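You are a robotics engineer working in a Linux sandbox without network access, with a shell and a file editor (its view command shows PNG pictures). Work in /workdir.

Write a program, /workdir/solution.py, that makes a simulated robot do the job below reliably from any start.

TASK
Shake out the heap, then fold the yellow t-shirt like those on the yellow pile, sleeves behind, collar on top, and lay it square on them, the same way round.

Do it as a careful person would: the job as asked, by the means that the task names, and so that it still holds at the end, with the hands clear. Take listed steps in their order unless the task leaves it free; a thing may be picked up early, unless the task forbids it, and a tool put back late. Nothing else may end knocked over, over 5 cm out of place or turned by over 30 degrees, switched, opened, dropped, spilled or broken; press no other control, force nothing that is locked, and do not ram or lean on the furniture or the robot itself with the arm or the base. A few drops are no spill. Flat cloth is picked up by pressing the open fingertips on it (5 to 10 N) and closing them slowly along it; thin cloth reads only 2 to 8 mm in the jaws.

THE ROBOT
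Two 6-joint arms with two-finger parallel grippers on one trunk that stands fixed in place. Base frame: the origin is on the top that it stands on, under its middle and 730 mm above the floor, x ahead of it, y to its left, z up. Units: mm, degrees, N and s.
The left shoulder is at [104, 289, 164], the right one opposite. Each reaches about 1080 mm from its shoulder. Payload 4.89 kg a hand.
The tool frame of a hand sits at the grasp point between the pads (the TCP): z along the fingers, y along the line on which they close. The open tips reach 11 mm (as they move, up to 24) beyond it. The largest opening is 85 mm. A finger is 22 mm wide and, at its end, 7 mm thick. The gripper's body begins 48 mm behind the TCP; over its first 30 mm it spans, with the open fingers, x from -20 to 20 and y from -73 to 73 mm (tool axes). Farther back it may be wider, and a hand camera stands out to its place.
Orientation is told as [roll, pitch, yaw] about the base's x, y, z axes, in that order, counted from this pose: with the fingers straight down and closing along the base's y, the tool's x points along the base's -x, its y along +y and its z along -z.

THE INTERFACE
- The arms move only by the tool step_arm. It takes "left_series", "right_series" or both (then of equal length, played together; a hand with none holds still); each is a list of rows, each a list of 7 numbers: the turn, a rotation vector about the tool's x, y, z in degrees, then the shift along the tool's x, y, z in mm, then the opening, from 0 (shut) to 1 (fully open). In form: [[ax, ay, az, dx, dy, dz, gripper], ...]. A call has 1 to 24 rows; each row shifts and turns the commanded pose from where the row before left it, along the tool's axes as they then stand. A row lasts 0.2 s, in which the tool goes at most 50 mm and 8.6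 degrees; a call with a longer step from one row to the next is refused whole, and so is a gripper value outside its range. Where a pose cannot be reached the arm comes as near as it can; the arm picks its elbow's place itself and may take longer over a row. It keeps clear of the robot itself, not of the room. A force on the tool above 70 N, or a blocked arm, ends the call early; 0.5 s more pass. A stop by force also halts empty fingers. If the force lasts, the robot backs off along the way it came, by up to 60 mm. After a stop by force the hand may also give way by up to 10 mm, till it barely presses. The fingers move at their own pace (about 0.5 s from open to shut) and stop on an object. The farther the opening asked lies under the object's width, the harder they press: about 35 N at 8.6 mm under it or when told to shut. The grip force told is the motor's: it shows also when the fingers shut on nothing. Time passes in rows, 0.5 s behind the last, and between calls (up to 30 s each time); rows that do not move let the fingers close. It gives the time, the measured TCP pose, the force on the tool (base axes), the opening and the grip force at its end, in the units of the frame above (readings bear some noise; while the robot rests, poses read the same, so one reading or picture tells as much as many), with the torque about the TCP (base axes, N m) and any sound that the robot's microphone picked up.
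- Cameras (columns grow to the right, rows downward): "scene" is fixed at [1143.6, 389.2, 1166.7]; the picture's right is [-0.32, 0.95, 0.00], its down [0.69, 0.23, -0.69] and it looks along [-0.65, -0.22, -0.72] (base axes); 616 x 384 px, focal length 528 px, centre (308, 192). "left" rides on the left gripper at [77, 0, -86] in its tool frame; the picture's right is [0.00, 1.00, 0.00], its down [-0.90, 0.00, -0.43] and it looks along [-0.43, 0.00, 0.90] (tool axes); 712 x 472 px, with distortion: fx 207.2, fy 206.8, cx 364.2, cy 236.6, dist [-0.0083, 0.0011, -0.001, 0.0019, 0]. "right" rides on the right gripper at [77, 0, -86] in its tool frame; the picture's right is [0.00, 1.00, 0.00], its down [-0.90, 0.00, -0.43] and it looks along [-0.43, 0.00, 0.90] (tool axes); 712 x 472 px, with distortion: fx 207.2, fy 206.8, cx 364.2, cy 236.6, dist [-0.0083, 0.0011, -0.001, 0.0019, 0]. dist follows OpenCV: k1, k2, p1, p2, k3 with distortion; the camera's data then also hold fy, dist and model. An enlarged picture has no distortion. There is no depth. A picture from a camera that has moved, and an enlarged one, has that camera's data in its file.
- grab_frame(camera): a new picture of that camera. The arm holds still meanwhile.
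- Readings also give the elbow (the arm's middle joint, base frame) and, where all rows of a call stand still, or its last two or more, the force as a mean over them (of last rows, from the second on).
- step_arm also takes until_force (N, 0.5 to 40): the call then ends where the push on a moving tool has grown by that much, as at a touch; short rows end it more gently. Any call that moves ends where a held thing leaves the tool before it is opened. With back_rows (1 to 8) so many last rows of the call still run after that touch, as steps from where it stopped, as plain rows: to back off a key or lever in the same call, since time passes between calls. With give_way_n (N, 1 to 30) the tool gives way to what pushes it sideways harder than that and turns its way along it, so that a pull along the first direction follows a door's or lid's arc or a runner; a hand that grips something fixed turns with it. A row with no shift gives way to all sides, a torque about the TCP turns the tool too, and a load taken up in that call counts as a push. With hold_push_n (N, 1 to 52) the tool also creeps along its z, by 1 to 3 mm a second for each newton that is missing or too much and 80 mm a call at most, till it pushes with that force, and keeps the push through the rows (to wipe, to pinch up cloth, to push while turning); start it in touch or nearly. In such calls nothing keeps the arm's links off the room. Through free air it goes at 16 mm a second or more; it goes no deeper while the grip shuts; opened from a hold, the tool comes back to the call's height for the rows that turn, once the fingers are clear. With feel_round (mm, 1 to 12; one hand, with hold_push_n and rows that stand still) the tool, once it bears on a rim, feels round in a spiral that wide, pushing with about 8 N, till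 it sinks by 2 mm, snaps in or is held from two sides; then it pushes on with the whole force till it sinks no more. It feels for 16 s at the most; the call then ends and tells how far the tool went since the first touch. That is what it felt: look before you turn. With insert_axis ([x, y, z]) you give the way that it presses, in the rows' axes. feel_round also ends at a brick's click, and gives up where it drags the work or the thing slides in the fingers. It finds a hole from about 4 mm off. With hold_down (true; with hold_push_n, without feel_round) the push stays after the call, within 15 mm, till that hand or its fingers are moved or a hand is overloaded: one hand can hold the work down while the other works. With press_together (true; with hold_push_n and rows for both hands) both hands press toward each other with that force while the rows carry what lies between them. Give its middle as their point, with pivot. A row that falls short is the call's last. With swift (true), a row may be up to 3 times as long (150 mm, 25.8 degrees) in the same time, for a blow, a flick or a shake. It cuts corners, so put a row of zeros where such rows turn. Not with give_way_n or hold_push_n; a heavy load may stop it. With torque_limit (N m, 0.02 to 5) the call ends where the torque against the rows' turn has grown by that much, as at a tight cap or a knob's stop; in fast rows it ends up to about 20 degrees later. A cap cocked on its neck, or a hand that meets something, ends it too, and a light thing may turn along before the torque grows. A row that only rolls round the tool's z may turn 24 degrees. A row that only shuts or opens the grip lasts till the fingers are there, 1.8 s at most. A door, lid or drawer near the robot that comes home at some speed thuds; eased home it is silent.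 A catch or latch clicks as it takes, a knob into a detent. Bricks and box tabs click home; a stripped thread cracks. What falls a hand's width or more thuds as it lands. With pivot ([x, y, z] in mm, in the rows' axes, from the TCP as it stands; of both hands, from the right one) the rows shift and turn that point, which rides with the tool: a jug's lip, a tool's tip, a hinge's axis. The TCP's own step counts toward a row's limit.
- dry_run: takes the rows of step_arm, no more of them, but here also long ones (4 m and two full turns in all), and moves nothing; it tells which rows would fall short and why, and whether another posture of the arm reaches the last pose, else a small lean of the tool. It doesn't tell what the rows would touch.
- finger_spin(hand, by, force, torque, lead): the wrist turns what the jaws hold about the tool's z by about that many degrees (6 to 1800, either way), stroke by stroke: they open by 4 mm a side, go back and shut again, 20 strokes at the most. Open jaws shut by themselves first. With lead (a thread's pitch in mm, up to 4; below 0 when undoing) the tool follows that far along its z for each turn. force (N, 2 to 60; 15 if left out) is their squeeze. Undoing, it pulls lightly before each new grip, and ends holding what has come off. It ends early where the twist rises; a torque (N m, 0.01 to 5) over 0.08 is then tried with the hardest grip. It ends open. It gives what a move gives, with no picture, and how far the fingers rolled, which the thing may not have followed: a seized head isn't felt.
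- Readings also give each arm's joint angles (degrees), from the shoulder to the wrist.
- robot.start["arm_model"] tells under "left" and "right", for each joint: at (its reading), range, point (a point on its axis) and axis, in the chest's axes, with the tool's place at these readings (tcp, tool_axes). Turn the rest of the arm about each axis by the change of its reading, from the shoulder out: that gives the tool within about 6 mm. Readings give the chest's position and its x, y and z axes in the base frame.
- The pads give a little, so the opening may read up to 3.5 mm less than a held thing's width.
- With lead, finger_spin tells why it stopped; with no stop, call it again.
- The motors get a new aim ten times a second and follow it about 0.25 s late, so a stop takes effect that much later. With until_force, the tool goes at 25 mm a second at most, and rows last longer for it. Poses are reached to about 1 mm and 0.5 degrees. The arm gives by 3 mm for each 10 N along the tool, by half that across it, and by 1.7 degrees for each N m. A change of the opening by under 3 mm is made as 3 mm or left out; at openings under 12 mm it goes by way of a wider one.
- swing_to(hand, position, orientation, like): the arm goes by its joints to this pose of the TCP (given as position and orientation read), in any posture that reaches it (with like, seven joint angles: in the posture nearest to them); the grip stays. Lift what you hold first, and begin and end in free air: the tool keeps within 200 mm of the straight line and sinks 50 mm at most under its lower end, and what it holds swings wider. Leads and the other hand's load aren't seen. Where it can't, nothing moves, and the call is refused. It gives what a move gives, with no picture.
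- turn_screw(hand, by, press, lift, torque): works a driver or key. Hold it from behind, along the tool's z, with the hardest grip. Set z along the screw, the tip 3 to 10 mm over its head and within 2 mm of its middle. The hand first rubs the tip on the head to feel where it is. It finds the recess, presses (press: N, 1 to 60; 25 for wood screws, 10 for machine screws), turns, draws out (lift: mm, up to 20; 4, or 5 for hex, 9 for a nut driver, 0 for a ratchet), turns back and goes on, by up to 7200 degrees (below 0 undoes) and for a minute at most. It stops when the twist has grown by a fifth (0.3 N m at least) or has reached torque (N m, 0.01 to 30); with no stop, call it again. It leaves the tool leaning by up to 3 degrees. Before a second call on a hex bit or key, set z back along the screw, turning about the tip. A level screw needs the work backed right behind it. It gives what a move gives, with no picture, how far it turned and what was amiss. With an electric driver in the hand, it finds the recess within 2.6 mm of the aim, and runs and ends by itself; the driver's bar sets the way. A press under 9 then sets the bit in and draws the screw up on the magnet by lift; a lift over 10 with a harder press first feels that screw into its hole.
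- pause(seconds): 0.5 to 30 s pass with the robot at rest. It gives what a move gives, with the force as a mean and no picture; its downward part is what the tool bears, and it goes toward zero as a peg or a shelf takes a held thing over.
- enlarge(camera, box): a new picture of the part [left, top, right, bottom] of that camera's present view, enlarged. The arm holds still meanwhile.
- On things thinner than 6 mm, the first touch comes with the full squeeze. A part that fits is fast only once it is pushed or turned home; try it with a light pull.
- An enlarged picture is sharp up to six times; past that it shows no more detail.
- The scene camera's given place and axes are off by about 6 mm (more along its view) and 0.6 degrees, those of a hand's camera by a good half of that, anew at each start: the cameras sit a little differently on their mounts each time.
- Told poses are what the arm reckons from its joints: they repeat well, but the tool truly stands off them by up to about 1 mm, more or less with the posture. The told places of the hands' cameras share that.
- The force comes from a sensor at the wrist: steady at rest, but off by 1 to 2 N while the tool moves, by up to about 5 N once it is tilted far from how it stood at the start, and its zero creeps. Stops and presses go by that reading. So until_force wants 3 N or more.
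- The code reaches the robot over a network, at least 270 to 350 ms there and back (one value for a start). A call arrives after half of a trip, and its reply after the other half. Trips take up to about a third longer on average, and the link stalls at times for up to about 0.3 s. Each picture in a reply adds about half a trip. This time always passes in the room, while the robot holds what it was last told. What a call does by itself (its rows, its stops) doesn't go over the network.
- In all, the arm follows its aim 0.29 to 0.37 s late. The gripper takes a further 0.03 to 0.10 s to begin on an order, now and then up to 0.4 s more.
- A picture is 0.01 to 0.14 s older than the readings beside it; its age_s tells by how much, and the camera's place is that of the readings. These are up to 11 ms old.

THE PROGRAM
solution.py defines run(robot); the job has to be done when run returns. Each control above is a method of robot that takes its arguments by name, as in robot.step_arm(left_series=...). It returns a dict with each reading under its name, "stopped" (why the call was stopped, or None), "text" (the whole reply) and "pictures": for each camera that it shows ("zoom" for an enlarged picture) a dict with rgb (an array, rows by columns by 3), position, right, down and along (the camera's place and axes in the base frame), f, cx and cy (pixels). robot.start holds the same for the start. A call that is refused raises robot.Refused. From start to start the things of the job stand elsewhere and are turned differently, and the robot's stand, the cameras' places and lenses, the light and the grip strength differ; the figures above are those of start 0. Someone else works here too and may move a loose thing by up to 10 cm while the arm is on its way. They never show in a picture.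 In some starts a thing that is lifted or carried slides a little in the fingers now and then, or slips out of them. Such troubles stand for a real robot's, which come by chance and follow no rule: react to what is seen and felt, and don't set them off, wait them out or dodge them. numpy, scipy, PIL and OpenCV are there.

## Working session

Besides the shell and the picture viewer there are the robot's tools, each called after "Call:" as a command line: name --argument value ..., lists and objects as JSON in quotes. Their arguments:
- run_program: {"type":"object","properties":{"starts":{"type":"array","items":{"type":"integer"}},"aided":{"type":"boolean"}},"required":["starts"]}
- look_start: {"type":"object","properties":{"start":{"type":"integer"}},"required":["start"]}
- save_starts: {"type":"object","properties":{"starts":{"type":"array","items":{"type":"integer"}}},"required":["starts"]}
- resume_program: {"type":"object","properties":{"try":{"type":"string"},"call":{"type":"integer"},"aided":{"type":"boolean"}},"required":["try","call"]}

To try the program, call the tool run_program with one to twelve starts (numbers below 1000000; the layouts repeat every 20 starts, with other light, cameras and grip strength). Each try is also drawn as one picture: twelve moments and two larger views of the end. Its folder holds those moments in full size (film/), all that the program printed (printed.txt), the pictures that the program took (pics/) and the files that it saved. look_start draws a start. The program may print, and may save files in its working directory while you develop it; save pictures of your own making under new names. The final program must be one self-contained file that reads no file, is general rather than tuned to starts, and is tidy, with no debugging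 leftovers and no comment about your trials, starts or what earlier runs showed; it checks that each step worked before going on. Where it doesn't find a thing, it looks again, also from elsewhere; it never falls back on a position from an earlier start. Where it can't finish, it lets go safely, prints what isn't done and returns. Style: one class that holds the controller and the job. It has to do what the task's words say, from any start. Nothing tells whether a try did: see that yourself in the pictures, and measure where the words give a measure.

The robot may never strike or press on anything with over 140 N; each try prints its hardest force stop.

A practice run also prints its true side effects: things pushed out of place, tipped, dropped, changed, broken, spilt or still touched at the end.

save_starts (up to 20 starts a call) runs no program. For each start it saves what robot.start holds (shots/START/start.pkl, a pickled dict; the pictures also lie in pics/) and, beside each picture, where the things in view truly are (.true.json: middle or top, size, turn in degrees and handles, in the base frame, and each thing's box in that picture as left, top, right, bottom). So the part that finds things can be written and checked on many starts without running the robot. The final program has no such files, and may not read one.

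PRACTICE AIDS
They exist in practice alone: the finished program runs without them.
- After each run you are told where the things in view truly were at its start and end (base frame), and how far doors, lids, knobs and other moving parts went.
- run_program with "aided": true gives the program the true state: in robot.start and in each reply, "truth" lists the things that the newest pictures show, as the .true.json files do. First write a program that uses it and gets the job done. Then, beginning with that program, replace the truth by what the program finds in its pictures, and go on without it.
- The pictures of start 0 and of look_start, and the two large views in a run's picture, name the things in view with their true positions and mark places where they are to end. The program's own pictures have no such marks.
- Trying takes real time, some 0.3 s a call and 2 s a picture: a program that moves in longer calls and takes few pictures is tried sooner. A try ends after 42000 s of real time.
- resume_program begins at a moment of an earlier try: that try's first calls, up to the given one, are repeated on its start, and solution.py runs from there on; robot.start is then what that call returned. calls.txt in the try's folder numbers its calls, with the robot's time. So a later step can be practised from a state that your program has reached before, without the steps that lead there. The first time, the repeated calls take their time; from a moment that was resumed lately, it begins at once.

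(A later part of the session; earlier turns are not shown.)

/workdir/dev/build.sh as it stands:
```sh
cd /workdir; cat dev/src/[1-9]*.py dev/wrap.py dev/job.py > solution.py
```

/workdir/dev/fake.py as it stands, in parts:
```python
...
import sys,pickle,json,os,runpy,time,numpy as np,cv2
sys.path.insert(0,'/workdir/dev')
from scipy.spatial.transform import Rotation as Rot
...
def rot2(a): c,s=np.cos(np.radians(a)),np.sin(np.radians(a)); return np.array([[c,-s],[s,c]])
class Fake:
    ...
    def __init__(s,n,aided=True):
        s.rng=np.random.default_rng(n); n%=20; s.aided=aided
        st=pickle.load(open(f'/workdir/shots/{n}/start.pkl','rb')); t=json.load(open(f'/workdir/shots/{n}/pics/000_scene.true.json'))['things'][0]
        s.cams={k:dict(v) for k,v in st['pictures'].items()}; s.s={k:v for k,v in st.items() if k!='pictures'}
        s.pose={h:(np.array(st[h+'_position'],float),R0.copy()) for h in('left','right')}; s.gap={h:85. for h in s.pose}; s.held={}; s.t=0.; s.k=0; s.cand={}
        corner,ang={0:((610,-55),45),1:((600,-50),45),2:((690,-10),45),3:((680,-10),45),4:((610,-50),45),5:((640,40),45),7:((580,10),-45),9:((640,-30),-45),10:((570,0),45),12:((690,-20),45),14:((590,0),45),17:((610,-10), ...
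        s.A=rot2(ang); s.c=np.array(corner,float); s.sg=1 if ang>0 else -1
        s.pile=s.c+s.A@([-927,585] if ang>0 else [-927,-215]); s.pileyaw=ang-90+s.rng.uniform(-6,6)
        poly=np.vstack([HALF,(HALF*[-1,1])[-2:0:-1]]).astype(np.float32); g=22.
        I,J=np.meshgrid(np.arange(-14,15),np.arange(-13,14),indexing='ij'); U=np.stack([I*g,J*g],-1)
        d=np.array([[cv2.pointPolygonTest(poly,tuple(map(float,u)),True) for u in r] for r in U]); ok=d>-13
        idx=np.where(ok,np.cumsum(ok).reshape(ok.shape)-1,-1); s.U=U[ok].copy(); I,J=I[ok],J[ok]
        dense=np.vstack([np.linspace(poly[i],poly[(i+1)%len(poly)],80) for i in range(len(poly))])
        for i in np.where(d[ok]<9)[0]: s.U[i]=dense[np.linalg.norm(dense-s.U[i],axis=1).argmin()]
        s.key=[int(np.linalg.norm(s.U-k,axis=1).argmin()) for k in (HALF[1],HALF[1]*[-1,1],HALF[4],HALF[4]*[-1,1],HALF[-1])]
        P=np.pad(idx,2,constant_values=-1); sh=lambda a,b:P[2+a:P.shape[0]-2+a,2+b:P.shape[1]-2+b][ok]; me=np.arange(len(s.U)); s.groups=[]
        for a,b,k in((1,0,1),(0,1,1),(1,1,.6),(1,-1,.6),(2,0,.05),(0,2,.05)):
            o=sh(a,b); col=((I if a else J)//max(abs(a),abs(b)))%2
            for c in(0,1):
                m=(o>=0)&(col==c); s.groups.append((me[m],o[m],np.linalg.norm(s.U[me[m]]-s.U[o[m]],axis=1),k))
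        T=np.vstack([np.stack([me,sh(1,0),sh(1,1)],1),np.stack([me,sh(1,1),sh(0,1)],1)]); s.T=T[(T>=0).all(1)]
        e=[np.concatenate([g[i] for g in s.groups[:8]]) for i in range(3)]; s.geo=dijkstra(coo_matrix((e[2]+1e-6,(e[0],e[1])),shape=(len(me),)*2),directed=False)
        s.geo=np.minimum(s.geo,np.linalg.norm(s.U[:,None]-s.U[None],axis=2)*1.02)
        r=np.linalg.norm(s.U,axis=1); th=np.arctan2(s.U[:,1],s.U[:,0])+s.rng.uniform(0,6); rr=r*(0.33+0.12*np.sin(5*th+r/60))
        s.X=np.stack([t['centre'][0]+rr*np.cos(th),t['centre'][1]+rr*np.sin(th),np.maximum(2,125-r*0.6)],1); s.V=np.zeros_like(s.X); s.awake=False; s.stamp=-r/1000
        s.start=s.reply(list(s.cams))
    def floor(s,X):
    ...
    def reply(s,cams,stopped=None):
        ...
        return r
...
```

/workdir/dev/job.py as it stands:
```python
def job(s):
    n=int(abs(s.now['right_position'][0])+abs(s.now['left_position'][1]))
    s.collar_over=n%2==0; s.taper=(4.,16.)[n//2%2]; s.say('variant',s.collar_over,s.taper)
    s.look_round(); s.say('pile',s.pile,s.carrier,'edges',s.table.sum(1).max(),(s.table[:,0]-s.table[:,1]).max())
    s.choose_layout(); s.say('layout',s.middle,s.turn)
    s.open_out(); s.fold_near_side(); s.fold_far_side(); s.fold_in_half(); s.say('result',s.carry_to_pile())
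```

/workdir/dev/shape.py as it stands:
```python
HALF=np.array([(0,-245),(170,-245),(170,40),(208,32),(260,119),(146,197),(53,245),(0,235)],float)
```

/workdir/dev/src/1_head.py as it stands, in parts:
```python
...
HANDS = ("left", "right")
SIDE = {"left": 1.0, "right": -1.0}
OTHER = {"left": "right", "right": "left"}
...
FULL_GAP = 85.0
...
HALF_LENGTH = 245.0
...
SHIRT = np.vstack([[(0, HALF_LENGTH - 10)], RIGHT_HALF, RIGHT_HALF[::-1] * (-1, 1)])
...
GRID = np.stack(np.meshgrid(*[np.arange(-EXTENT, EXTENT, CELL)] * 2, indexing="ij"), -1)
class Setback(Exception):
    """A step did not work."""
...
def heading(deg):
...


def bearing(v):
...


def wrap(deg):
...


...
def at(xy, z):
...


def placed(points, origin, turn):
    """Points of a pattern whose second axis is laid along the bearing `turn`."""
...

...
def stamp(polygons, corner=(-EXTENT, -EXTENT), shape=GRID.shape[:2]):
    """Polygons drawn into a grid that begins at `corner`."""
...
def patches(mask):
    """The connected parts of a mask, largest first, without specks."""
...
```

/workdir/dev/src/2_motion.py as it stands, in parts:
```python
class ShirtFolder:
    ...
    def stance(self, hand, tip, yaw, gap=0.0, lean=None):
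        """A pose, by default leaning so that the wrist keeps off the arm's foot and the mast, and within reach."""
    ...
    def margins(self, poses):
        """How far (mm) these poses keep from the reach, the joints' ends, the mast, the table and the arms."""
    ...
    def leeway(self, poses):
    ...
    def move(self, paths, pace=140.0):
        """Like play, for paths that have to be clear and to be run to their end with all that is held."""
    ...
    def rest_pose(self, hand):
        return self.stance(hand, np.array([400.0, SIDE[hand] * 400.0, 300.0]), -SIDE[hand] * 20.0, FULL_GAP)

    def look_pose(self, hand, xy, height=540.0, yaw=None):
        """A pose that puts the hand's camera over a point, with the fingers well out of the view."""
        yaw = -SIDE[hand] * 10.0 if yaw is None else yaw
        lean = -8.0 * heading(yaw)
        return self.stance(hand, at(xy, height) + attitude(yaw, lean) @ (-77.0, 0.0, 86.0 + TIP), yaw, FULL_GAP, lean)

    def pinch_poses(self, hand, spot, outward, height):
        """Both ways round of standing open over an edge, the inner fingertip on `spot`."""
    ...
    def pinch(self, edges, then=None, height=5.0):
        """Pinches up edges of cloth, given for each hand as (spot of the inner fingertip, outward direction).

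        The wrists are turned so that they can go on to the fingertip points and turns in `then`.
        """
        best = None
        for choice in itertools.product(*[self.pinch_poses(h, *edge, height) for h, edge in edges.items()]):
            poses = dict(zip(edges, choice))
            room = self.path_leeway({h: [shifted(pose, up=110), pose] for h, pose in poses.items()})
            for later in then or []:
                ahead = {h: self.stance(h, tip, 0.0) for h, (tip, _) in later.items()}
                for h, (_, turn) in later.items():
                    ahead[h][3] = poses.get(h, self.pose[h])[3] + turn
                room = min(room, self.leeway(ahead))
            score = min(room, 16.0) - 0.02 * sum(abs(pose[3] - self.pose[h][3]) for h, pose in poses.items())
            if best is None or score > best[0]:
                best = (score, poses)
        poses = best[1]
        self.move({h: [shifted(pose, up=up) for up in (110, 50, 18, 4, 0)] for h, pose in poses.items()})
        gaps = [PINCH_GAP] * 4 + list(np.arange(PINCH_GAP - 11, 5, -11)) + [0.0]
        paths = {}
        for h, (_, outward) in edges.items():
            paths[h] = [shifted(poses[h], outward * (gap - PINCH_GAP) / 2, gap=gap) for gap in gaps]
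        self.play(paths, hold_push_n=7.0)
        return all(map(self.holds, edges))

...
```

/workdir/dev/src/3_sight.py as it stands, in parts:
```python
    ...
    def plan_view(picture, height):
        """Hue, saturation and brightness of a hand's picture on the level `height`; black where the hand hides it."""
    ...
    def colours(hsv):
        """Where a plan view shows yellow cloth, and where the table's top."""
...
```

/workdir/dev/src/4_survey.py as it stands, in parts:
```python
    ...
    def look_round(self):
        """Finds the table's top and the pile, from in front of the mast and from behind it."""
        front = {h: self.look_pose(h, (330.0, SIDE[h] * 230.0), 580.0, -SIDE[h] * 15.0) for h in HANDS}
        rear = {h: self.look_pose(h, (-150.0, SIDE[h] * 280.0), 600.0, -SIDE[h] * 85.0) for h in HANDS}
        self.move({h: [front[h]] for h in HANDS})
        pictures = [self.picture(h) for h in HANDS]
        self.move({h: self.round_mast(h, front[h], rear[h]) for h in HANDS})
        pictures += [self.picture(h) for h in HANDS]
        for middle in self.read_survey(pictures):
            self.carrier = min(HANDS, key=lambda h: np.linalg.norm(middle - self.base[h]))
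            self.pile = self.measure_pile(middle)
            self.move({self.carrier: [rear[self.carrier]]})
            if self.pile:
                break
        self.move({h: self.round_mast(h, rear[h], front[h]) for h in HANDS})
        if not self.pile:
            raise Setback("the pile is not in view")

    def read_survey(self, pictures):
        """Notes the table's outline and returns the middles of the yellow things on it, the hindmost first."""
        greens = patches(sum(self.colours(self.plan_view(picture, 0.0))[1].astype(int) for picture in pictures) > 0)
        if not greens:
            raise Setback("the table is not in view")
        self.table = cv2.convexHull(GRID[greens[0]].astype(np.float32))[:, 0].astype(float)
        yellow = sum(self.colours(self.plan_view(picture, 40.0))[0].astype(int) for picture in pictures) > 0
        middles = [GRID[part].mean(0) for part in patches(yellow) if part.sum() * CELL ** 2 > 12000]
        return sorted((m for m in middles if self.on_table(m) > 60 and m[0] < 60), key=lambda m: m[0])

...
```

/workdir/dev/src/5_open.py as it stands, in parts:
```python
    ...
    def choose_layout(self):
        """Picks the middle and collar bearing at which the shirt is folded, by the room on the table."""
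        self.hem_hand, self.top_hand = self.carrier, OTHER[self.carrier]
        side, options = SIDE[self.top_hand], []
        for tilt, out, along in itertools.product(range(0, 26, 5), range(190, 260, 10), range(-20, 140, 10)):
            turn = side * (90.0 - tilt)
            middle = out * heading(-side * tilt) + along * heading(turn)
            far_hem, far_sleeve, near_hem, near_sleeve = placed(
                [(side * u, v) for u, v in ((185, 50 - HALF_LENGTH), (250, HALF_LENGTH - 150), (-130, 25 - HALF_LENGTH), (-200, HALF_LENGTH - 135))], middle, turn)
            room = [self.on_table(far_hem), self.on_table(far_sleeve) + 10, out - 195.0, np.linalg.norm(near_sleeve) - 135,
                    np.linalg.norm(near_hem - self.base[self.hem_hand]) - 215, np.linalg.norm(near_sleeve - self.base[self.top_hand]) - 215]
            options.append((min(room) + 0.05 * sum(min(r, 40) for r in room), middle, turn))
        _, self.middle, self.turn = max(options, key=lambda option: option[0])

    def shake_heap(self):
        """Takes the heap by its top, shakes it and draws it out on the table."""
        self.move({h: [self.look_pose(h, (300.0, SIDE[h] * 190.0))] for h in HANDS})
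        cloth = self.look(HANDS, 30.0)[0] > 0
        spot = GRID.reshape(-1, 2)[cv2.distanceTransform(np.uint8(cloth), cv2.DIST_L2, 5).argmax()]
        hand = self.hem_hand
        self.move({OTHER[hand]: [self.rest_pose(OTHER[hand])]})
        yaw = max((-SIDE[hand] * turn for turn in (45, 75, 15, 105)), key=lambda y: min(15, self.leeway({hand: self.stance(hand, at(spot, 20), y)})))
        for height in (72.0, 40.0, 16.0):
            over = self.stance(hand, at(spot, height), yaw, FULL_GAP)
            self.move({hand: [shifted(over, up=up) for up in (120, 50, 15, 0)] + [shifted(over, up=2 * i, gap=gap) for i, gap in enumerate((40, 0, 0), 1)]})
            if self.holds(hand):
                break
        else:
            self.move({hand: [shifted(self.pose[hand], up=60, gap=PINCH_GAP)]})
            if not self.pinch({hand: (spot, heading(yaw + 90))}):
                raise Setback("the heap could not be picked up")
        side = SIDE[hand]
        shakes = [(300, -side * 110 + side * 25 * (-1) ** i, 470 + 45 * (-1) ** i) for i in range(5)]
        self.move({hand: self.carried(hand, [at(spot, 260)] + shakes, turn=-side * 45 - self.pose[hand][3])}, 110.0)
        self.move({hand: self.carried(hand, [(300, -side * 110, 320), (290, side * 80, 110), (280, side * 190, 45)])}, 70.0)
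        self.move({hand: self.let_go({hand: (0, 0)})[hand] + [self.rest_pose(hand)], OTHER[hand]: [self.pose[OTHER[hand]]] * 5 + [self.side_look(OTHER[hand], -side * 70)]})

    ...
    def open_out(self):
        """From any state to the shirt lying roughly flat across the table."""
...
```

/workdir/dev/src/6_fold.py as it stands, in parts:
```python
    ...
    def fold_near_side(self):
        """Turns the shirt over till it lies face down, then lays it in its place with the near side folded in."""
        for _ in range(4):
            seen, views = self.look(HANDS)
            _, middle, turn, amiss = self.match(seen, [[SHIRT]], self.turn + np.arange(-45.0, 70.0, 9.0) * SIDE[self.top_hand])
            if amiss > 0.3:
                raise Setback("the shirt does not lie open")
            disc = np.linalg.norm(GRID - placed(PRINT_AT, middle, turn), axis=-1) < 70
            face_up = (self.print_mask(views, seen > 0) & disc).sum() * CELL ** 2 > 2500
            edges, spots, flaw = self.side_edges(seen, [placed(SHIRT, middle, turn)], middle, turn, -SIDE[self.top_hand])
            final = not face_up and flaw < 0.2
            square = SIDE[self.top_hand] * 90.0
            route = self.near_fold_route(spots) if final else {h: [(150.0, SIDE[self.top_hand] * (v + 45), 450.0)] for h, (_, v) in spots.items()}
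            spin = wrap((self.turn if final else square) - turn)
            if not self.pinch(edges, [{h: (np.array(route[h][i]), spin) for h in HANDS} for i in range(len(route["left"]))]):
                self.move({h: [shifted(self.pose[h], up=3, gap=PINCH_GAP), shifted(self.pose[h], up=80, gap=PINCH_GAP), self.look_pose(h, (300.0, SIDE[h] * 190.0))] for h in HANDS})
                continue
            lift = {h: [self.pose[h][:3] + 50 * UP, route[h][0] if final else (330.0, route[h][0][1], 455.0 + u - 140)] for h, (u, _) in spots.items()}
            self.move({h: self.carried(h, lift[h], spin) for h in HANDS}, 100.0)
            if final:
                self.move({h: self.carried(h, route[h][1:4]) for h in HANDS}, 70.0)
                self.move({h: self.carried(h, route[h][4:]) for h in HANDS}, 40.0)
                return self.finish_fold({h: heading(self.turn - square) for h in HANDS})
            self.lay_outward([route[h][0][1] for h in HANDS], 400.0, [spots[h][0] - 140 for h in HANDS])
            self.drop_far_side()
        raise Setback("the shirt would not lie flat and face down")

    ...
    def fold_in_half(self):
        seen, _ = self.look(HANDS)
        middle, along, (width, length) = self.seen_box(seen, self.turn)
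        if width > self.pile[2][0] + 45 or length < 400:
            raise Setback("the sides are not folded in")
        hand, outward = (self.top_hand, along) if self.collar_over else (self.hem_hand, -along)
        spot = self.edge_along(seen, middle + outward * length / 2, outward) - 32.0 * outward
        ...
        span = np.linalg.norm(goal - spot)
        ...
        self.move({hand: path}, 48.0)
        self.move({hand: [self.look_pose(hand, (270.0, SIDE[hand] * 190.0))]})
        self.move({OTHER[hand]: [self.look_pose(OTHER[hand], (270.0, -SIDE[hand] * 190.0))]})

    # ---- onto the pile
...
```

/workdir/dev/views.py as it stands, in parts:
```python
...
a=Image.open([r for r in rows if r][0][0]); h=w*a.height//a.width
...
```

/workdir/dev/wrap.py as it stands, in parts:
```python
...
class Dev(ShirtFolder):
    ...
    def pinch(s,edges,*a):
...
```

```bash
cd /workdir; python3 - <<'E'
s=open('dev/fake.py').read()
s=s.replace("        s.start=s.reply(list(s.cams))","""        if os.environ.get('FLAT'):
            sd=-1 if n in(7,9) else 1; a=sd*90+s.rng.uniform(-8,8); u=s.U*[(-1 if os.environ['FLAT']=='down' else 1),1]; s.X=np.c_[u@rot2(a-90).T+[370,sd*30],np.full(len(u),2.)]
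        s.start=s.reply(list(s.cams))""")
open('dev/fake.py','w').write(s)
s=open('dev/job.py').read()
s=s.replace("    s.open_out(); ","    import os\n    if os.environ.get('FLAT'): s.move({h:[s.look_pose(h,(300.,SIDE[h]*190.))] for h in HANDS})\n    else: s.open_out()\n    ")
open('dev/job.py','w').write(s)
s=open('dev/src/5_open.py').read()
s=s.replace("for r in room), middle","for r in room) - 0.5 * tilt, middle")
open('dev/src/5_open.py','w').write(s)
s=open('dev/src/6_fold.py').read()
s=s.replace("if amiss > 0.3:","if amiss > 0.3 or (seen > 0).sum() < 0.55 * stamp([SHIRT]).sum():")
open('dev/src/6_fold.py','w').write(s)
E
sh dev/build.sh; FLAT=down python3 dev/fake.py 0 2 10 7 2>&1 | cut -c1-600; cut -c1-170 /tmp/fake/0/log.txt | tail -n +7; python3 dev/views.py 300 'view*.png' /tmp/fake/0 /tmp/fake/2 /tmp/fake/10 /tmp/fake/7
```

```text
STOPPED a way is not clear
0 sim 41s real 5s box [162. 316.] [484. 814.] ['path fold_near_side 2.74 left arm {l:[32,99,76,-115,-8,-22,0] r:[-43,-232,45,65,14,-25,0]}', 'path fold_far_side -0.26 right arm {l:[208,-3,70,62,0,0,50] r:[84,-298,70,-118,-19,-26,50]}', 'path fold_far_side -6 right arm {l:[208,-3,136,62,0,0,50] r:[84,-298,136,-118,-19,-26,50]}', 'STOPPED a way is not clear']
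STOPPED a way is not clear
2 sim 49s real 5s box [ 83. 293.] [449. 782.] ['path fold_in_half -75 both arms {l:[112,-247,20,-27,0,0,0] r:[400,-400,300,20,0,0,85]}', 'STOPPED a way is not clear']
STOPPED the shirt does not lie open
10 sim 13s real 2s box [230. 472.] [ 788. 1030.] ['STOPPED the shirt does not lie open']
STOPPED the sides are not folded in
7 sim 43s real 5s box [-166.  303.] [166. 762.] ['path fold_near_side -2.27 right arm {l:[-48,242,45,-65,15,26,0] r:[28,-90,76,115,-7,24,0]}', 'path fold_near_side -1.82 left arm {l:[49,287,28,-65,10,30,50] r:[254,16,28,115,0,0,50]}', 'path fold_far_side 1.72 both arms {l:[167,323,27,-60,-24,22,0] r:[330,84,55,-61,0,0,0]}', 'path fold_far_side 5 left arm {l:[110,291,31,-60,-21,25,50] r:[214,18,31,-61,0,0,50]}', 'STOPPED the sides are not folded in']
[1|10.5] look_round   l[389,214,460,-15] F0 g85.0/0 r[389,-214,460,15] F0 g85.0/0
pile ([-459,-297],-43,[214,245]) right edges 552 664
layout [168,-89] 65
[1|11.6] job   l[360,179,420,-10] F0 g85.0/0 r[360,-179,420,10] F0 g85.0/0
    view 1 fold_near_side
    match (0,[372,32],83,0.01)
    edges {r:[206,-168] l:[169,171]} {r:[140,-219] l:[218,113]} 0.01
[2|15.0] fold_near_side   r[181,-165,5,83] F0 g50.0/0 l[144,174,7,-97] F0 g50.0/0
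[2|17.7] fold_near_side PINCH  r[206,-168,2,83] F0 g4.0/0 l[169,172,2,-97] F0 g4.0/0
[2|20.2] fold_near_side   l[524,-131,518,-115] F0 g4.0/0 r[384,-432,440,65] F0 g4.0/0
   path fold_near_side 2.74 left arm {l:[32,99,76,-115,-8,-22,0] r:[-43,-232,45,65,14,-25,0]}
[2|23.5] fold_near_side   l[32,99,76,-115] F0 g4.0/0 r[-43,-233,45,65] F0 g4.0/0
[3|26.0] fold_near_side   l[217,12,14,-115] F0 g4.0/0 r[13,-259,14,65] F0 g4.0/0
[3|27.9] fold_near_side   l[267,-11,66,-115] F0 g50.0/0 r[63,-282,67,65] F0 g50.0/0
[3|30.0] fold_near_side   l[330,179,420,-10] F0 g85.0/0 r[330,-179,420,10] F0 g85.0/0
    truth [[3,-281,2],[209,-390,2],[207,24,2],[455,-115,2],[271,103,2]] open 0 top 31
    view 2 fold_far_side
    match (3,[171,-100],62,0.03)
    edges {r:[192,-355] l:[372,-91]} {r:[140,-219] l:[170,101]} 0.01
[4|33.8] fold_far_side   r[214,-367,10,-118] F0 g50.0/0 l[394,-102,5,62] F0 g50.0/0
[4|36.5] fold_far_side PINCH  r[189,-360,2,-118] F0 g4.0/0 l[372,-91,2,62] F0 g4.0/0
[4|38.9] fold_far_side   l[257,-29,17,62] F0 g4.0/0 r[132,-323,17,-118] F0 g4.0/0
   path fold_far_side -0.26 right arm {l:[208,-3,70,62,0,0,50] r:[84,-298,70,-118,-19,-26,50]}
[4|40.8] fold_far_side   l[208,-3,70,62] F0 g50.0/0 r[84,-298,69,-118] F0 g50.0/0
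   path fold_far_side -6 right arm {l:[208,-3,136,62,0,0,50] r:[84,-298,136,-118,-19,-26,50]}
STOPPED a way is not clear
```

View /workdir/pics/a.png

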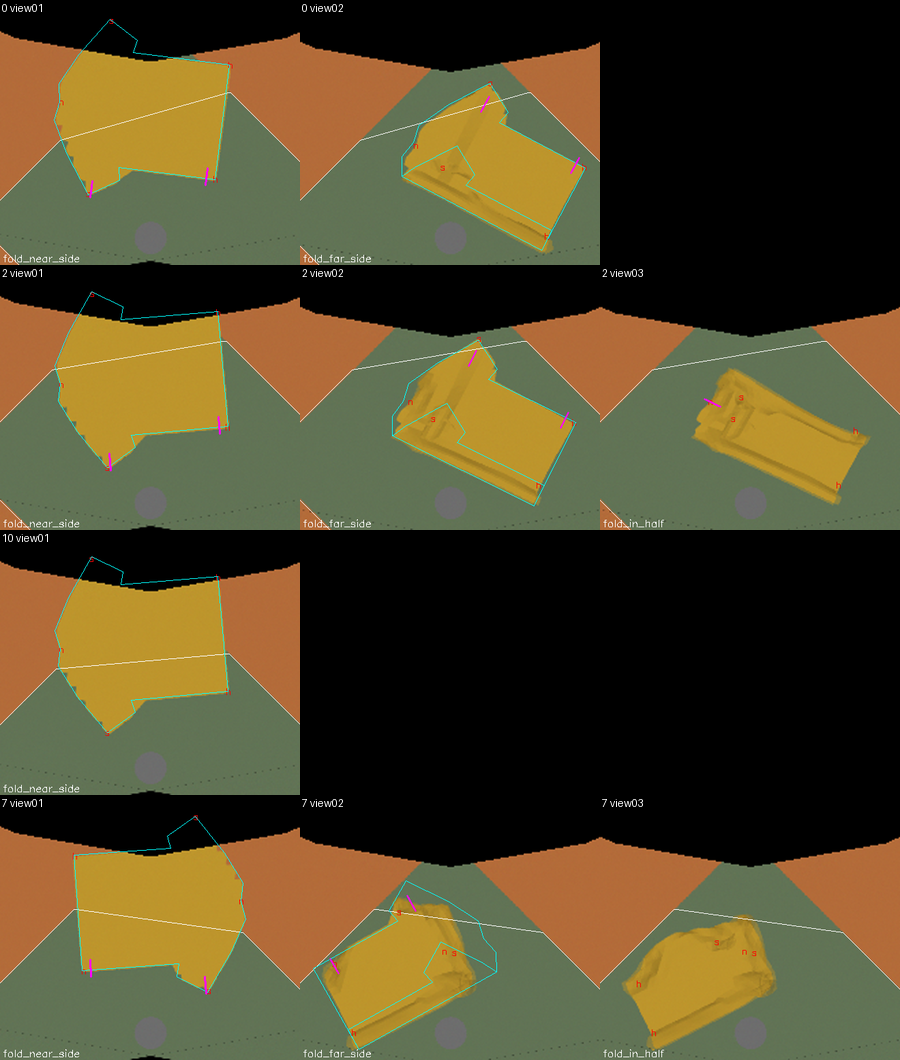

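```bash
cd /workdir; cat > dev/ed.py <<'E'
import glob
def rep(a,b,cnt=1):
    hits=[f for f in glob.glob('/workdir/dev/src/*.py')+['/workdir/dev/wrap.py','/workdir/dev/job.py'] if a in open(f).read()]
    assert hits,('missing',a[:60])
    n=sum(open(f).read().count(a) for f in hits); assert cnt==0 or n==cnt,(n,a[:60])
    for f in hits: s=open(f).read(); open(f,'w').write(s.replace(a,b))
def method(name,text):
    import re
    for f in glob.glob('/workdir/dev/src/*.py'):
        s=open(f).read(); m=re.search(r'(    @staticmethod\n)?    def '+name+r'\(.*?(?=^    def |^    @|^    # ----|^\S|\Z)',s,re.S|re.M)
        if m: open(f,'w').write(s[:m.start()]+(text.strip('\n')+'\n\n' if text else '')+s[m.end():]); return
    raise Exception(name)
E
python3 - <<'E'
import sys; sys.path.insert(0,'/workdir/dev')
from ed import *
rep("np.array([400.0, SIDE[hand] * 400.0, 300.0]), -SIDE[hand] * 20.0","np.array([380.0, SIDE[hand] * 600.0, 330.0]), SIDE[hand] * 10.0")
rep("height=540.0, yaw=None","height=590.0, yaw=None")
rep("yaw = -SIDE[hand] * 10.0 if yaw is None else yaw\n        lean = -8.0","yaw = 0.0 if yaw is None else yaw\n        lean = -4.0")
rep("(330.0, SIDE[h] * 230.0), 580.0, -SIDE[h] * 15.0","(440.0, SIDE[h] * 230.0), 600.0")
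rep("""(-130, 25 - HALF_LENGTH), (-200, HALF_LENGTH - 135))]""","""(-130, 25 - HALF_LENGTH), (-200, HALF_LENGTH - 135), (20, 25 - HALF_LENGTH))]""")
rep("far_hem, far_sleeve, near_hem, near_sleeve = placed(","far_hem, far_sleeve, near_hem, near_sleeve, hem = placed(")
rep("np.linalg.norm(near_hem - self.base[self.hem_hand]) - 215,","min(np.linalg.norm(p - self.base[self.hem_hand]) for p in (near_hem, hem)) - 225,")
rep("range(0, 26, 5), range(190, 260, 10)","range(0, 21, 5), range(190, 260, 10)")
rep("""        hand, outward = (self.top_hand, along) if self.collar_over else (self.hem_hand, -along)""","""        outward = along if self.collar_over else -along""")
rep("""        self.move({OTHER[hand]: [self.rest_pose(OTHER[hand])]})
        if not self.pinch({hand: (spot, outward)}, [{hand: (tip, 0.0)} for tip in route[2:]]):""","""        hand = max(HANDS, key=lambda h: min(max(self.leeway({h: pose, OTHER[h]: self.rest_pose(OTHER[h])}) for pose in self.pinch_poses(h, p, outward, 5.0)) for p in (spot, goal)))
        self.move({OTHER[hand]: [self.rest_pose(OTHER[hand])]})
        if not self.pinch({hand: (spot, outward)}, [{hand: (tip, 0.0)} for tip in route[2:]]):""")
rep("room = min(room, self.leeway(ahead))","room = min(room, self.leeway({**self.pose, **ahead} if len(edges) == 1 and self.pose[OTHER[next(iter(edges))]][6] > 0 else ahead))")
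E
sh dev/build.sh; FLAT=down python3 dev/fake.py 0 2 10 7 5 2>&1 | cut -c1-700; grep -h "layout\|^pile\|result" /tmp/fake/{0,2,10,7,5}/log.txt; python3 dev/views.py 260 'view*.png' /tmp/fake/{0,2,10,7,5}
```

```text
STOPPED a way is not clear
0 sim 55s real 6s box [198. 347.] [494. 697.] ['path fold_in_half -6 right arm {l:[380,600,330,10,0,0,85] r:[91,-303,72,-20,-9,-31,50]}', 'STOPPED a way is not clear']
STOPPED a way is not clear
2 sim 54s real 6s box [132. 383.] [414. 663.] ['path fold_in_half -43 both arms {l:[188,-232,72,0,0,0,50] r:[380,-600,330,-10,0,0,85]}', 'STOPPED a way is not clear']
STOPPED the shirt does not lie open
10 sim 13s real 2s box [230. 472.] [ 788. 1030.] ['STOPPED the shirt does not lie open']
STOPPED the near side is not folded in
7 sim 33s real 4s box [-171.  332.] [179. 828.] ['path fold_near_side -2.11 right arm {l:[-23,235,45,-70,13,29,0] r:[23,-101,76,-70,-5,22,0]}', 'STOPPED the near side is not folded in']
STOPPED a way is not clear
5 sim 62s real 7s box [ 47. 571.] [394. 891.] ['path fold_near_side 4 right arm {l:[-13,243,76,-90,12,30,0] r:[59,-89,45,90,-14,21,0]}', 'path carry_to_pile -62 both arms {l:[380,600,330,10,0,0,85] r:[219,309,18,183,0,0,50]}', 'STOPPED a way is not clear']
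pile ([-459,-297],-40,[215,245]) right edges 552 664
layout [182,-56] 70
pile ([-379,-252],-44,[215,244]) right edges 680 700
layout [190,20] 90
pile ([-499,-242],-36,[215,246]) right edges 568 568
layout [172,-84] 70
pile ([-228,514],-135,[214,244]) left edges 588 568
layout [175,74] -70
pile ([-429,-202],-44,[215,245]) right edges 680 600
layout [190,130] 90
```

View /workdir/pics/a.png

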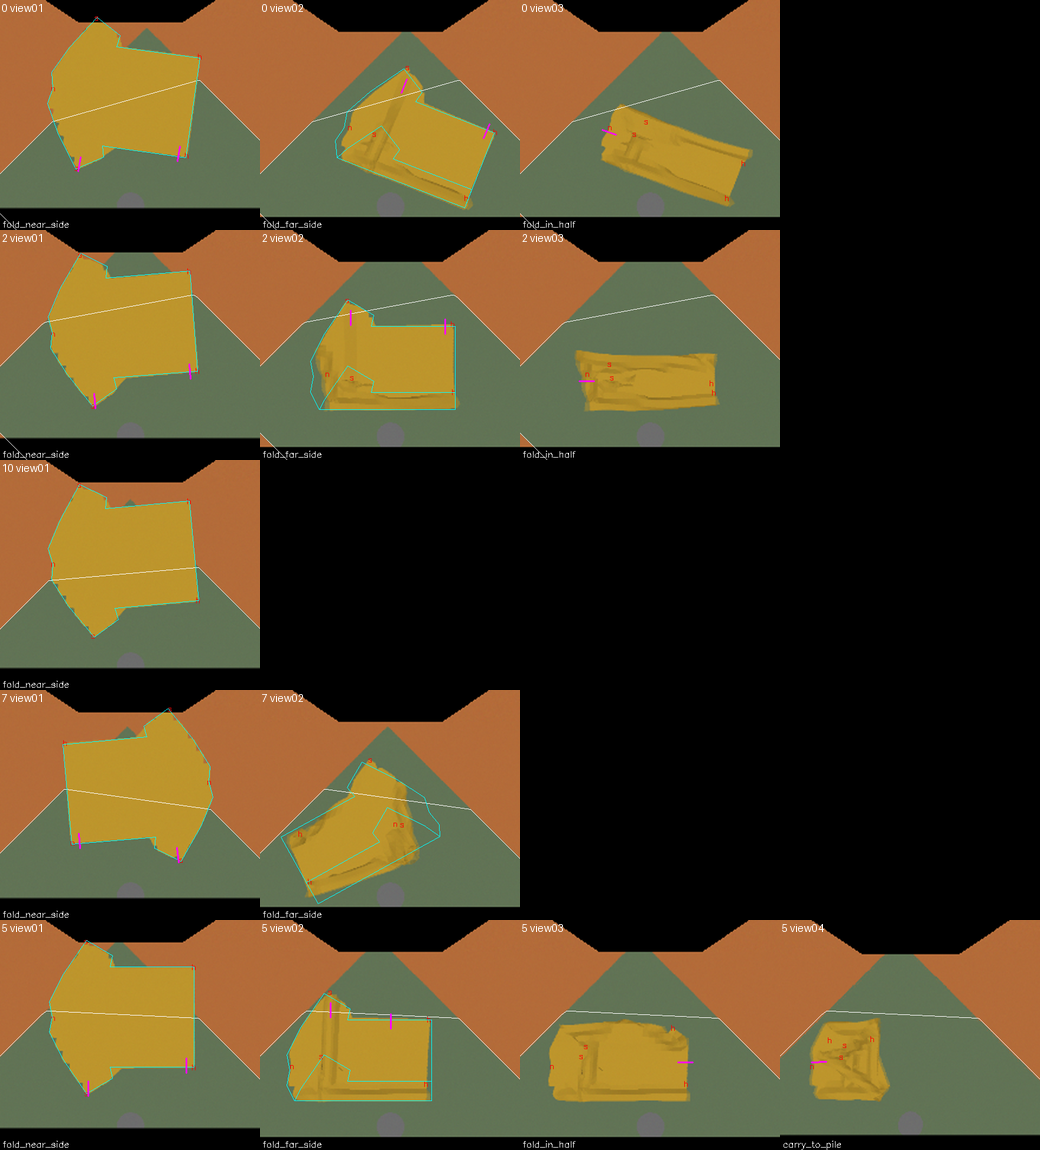

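```bash
cd /workdir; python3 - <<'E'
import sys; sys.path.insert(0,'/workdir/dev')
from ed import *
rep("""        greens = patches(sum(self.colours(self.plan_view(picture, 0.0))[1].astype(int) for picture in pictures) > 0)
        if not greens:
            raise Setback("the table is not in view")
        self.table = cv2.convexHull(GRID[greens[0]].astype(np.float32))[:, 0].astype(float)
""","""        yellow, green = np.any([self.colours(self.plan_view(picture, 0.0)) for picture in pictures], axis=0)
        tops = [part for whole in patches(yellow | green)[:1] for part in patches(whole & green)]
        if not tops:
            raise Setback("the table is not in view")
        self.table = cv2.convexHull(GRID[np.any(tops, axis=0)].astype(np.float32))[:, 0].astype(float)
""")
method('rest_pose','''
    def rest_pose(self, hand, swing=0.0):
        """A pose beside the table, `swing` degrees farther round to the arm's own side."""
        tip = at(self.base[hand] + 370.0 * heading(SIDE[hand] * swing), 330.0)
        return self.stance(hand, tip, SIDE[hand] * (swing - 10.0), FULL_GAP)

    def make_room(self, hand, poses):
        """Swings the idle arm aside as far as the working hand needs at these poses."""
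        idle, swings = OTHER[hand], [0.0, 45.0, 90.0, 115.0]
        room = [min(12.0, *(self.margins({hand: pose, idle: self.rest_pose(idle, swing)})["both arms"] for pose in poses)) for swing in swings]
        self.move({idle: [self.rest_pose(idle, swing) for swing in swings[:int(np.argmax(room)) + 1]]})

    def to_look(self, hands, x=270.0):
        """Paths that bring the hands' cameras over the front of the table."""
        paths = {}
        for h in hands:
            aside = SIDE[h] * bearing(self.pose[h][:2] - self.base[h])
            paths[h] = [self.rest_pose(h, swing) for swing in (75.0, 30.0) if 170 > aside > swing + 20] + [self.look_pose(h, (x, SIDE[h] * 190.0))]
        return paths
''')
rep("""        self.move({OTHER[hand]: [self.rest_pose(OTHER[hand])]})
        yaw = max(""","        yaw = max(")
rep("""        for height in (72.0, 40.0, 16.0):""","""        self.make_room(hand, [self.stance(hand, at(spot, z), yaw) for z in (20.0, 260.0)])
        for height in (72.0, 40.0, 16.0):""")
rep("""        hand = max(HANDS, key=lambda h: min(max(self.leeway({h: pose, OTHER[h]: self.rest_pose(OTHER[h])}) for pose in self.pinch_poses(h, p, outward, 5.0)) for p in (spot, goal)))
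        self.move({OTHER[hand]: [self.rest_pose(OTHER[hand])]})
""","""        ends = {h: [self.stance(h, at(p, z), bearing(outward) + 90.0) for p in (spot, goal) for z in (10.0, 110.0)] for h in HANDS}
        hand = max(HANDS, key=lambda h: min(self.leeway({h: pose, OTHER[h]: self.rest_pose(OTHER[h], 115.0)}) for pose in ends[h]))
        self.make_room(hand, ends[hand])
""")
rep("""        self.move({hand: [self.look_pose(hand, (270.0, SIDE[hand] * 190.0))]})
        self.move({OTHER[hand]: [self.look_pose(OTHER[hand], (270.0, -SIDE[hand] * 190.0))]})
""","""        self.move(self.to_look([hand]))
        self.move(self.to_look([OTHER[hand]]))
""")
rep("""        self.move({OTHER[hand]: [self.rest_pose(OTHER[hand])]})
        if not self.pinch({hand: (spot, outward)}, [{hand: (tip, spin)}""","""        self.make_room(hand, [self.stance(hand, at(spot, z), bearing(outward) + 90.0) for z in (10.0, 110.0)])
        if not self.pinch({hand: (spot, outward)}, [{hand: (tip, spin)}""")
rep("""- 225, np.linalg.norm(near_sleeve - self.base[self.top_hand]) - 215]""","""- 230, np.linalg.norm(near_sleeve - self.base[self.top_hand]) - 215, 40.0 - abs(middle[1])]""")
rep("near_sleeve, hem = placed(","near_sleeve, hem = placed(")
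rep("(20, 25 - HALF_LENGTH))]","(20, 5 - HALF_LENGTH))]")
E
sh dev/build.sh; FLAT=down python3 dev/fake.py 0 2 10 7 5 3 2>&1 | cut -c1-700; grep -h "layout\|^pile\|result" /tmp/fake/{0,2,10,7,5,3}/log.txt; FLAT=up python3 dev/fake.py 1 12 | cut -c1-600
```

```text
0 sim 85s real 10s box [-147.  -99.] [140. 112.] []
STOPPED the near side is not folded in
2 sim 32s real 4s box [ 63. 401.] [524. 898.] ['STOPPED the near side is not folded in']
STOPPED the shirt does not lie open
10 sim 13s real 2s box [230. 472.] [ 788. 1030.] ['STOPPED the shirt does not lie open']
STOPPED a way is not clear
7 sim 74s real 8s box [-53. 621.] [156. 722.] ['path fold_near_side -2.90 right arm {l:[59,239,45,-90,0,32,0] r:[-13,-93,76,-90,3,25,0]}', 'path fold_in_half 6 both arms {l:[60,790,330,80,0,0,85] r:[185,280,139,3,0,0,50]}', 'path carry_to_pile -599 left joints {l:[-115,627,384,-225,9,-11,0] r:[430,-420,330,10,0,0,85]}', 'STOPPED a way is not clear']
5 sim 82s real 9s box [-116. -100.] [123.  76.] []
STOPPED the near side is not folded in
3 sim 32s real 4s box [ 48. 423.] [504. 915.] ['STOPPED the near side is not folded in']
pile ([-459,-297],-40,[215,245]) right edges 552 664
layout [217,23] 80
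result None
pile ([-379,-252],-44,[215,244]) right edges 680 700
layout [262,13] 75
pile ([-499,-242],-36,[215,246]) right edges 568 568
layout [190,0] 90
pile ([-228,514],-135,[214,244]) left edges 588 568
layout [190,20] -90
pile ([-429,-202],-44,[215,245]) right edges 680 600
layout [227,21] 80
result None
pile ([-389,-251],-45,[217,244]) right edges 668 688
layout [262,13] 75
1 sim 96s real 12s box [-136.  -66.] [95. 67.] []
12 sim 98s real 10s box [-125.  -98.] [118.  85.] []
```

```bash
cd /workdir; ls; ls dev dev/src runs | head -100; wc -l dev/src/*.py dev/*.py solution.py
```

```text
dev
pics
runs
shots
solution.py
start0
dev:
__pycache__
base.py
build.sh
cam.py
core.py
ed.py
exp.py
fake.py
job.py
mont.py
shape.py
src
t1.py
t2.py
views.py
wrap.py

dev/src:
1_head.py
2_motion.py
3_sight.py
4_survey.py
5_open.py
6_fold.py

runs:
002_start1
003_start0
004_start0
005_start0
006_start1
006_start10
006_start12
006_start14
006_start17
006_start18
006_start2
006_start3
006_start4
006_start5
006_start7
006_start9
007_start0
007_start1
007_start2
007_start3
007_start4
007_start5
008_start2
009_start0
009_start1
009_start2
009_start3
009_start4
009_start5
010_start0
010_start1
010_start2
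010_start3
010_start4
010_start5
   143 dev/src/1_head.py
   216 dev/src/2_motion.py
   100 dev/src/3_sight.py
    80 dev/src/4_survey.py
   126 dev/src/5_open.py
   138 dev/src/6_fold.py
    57 dev/base.py
    29 dev/cam.py
   204 dev/core.py
    12 dev/ed.py
   105 dev/exp.py
   123 dev/fake.py
     9 dev/job.py
    18 dev/mont.py
     1 dev/shape.py
    18 dev/t1.py
    17 dev/t2.py
    11 dev/views.py
    58 dev/wrap.py
   870 solution.py
  2335 total
```

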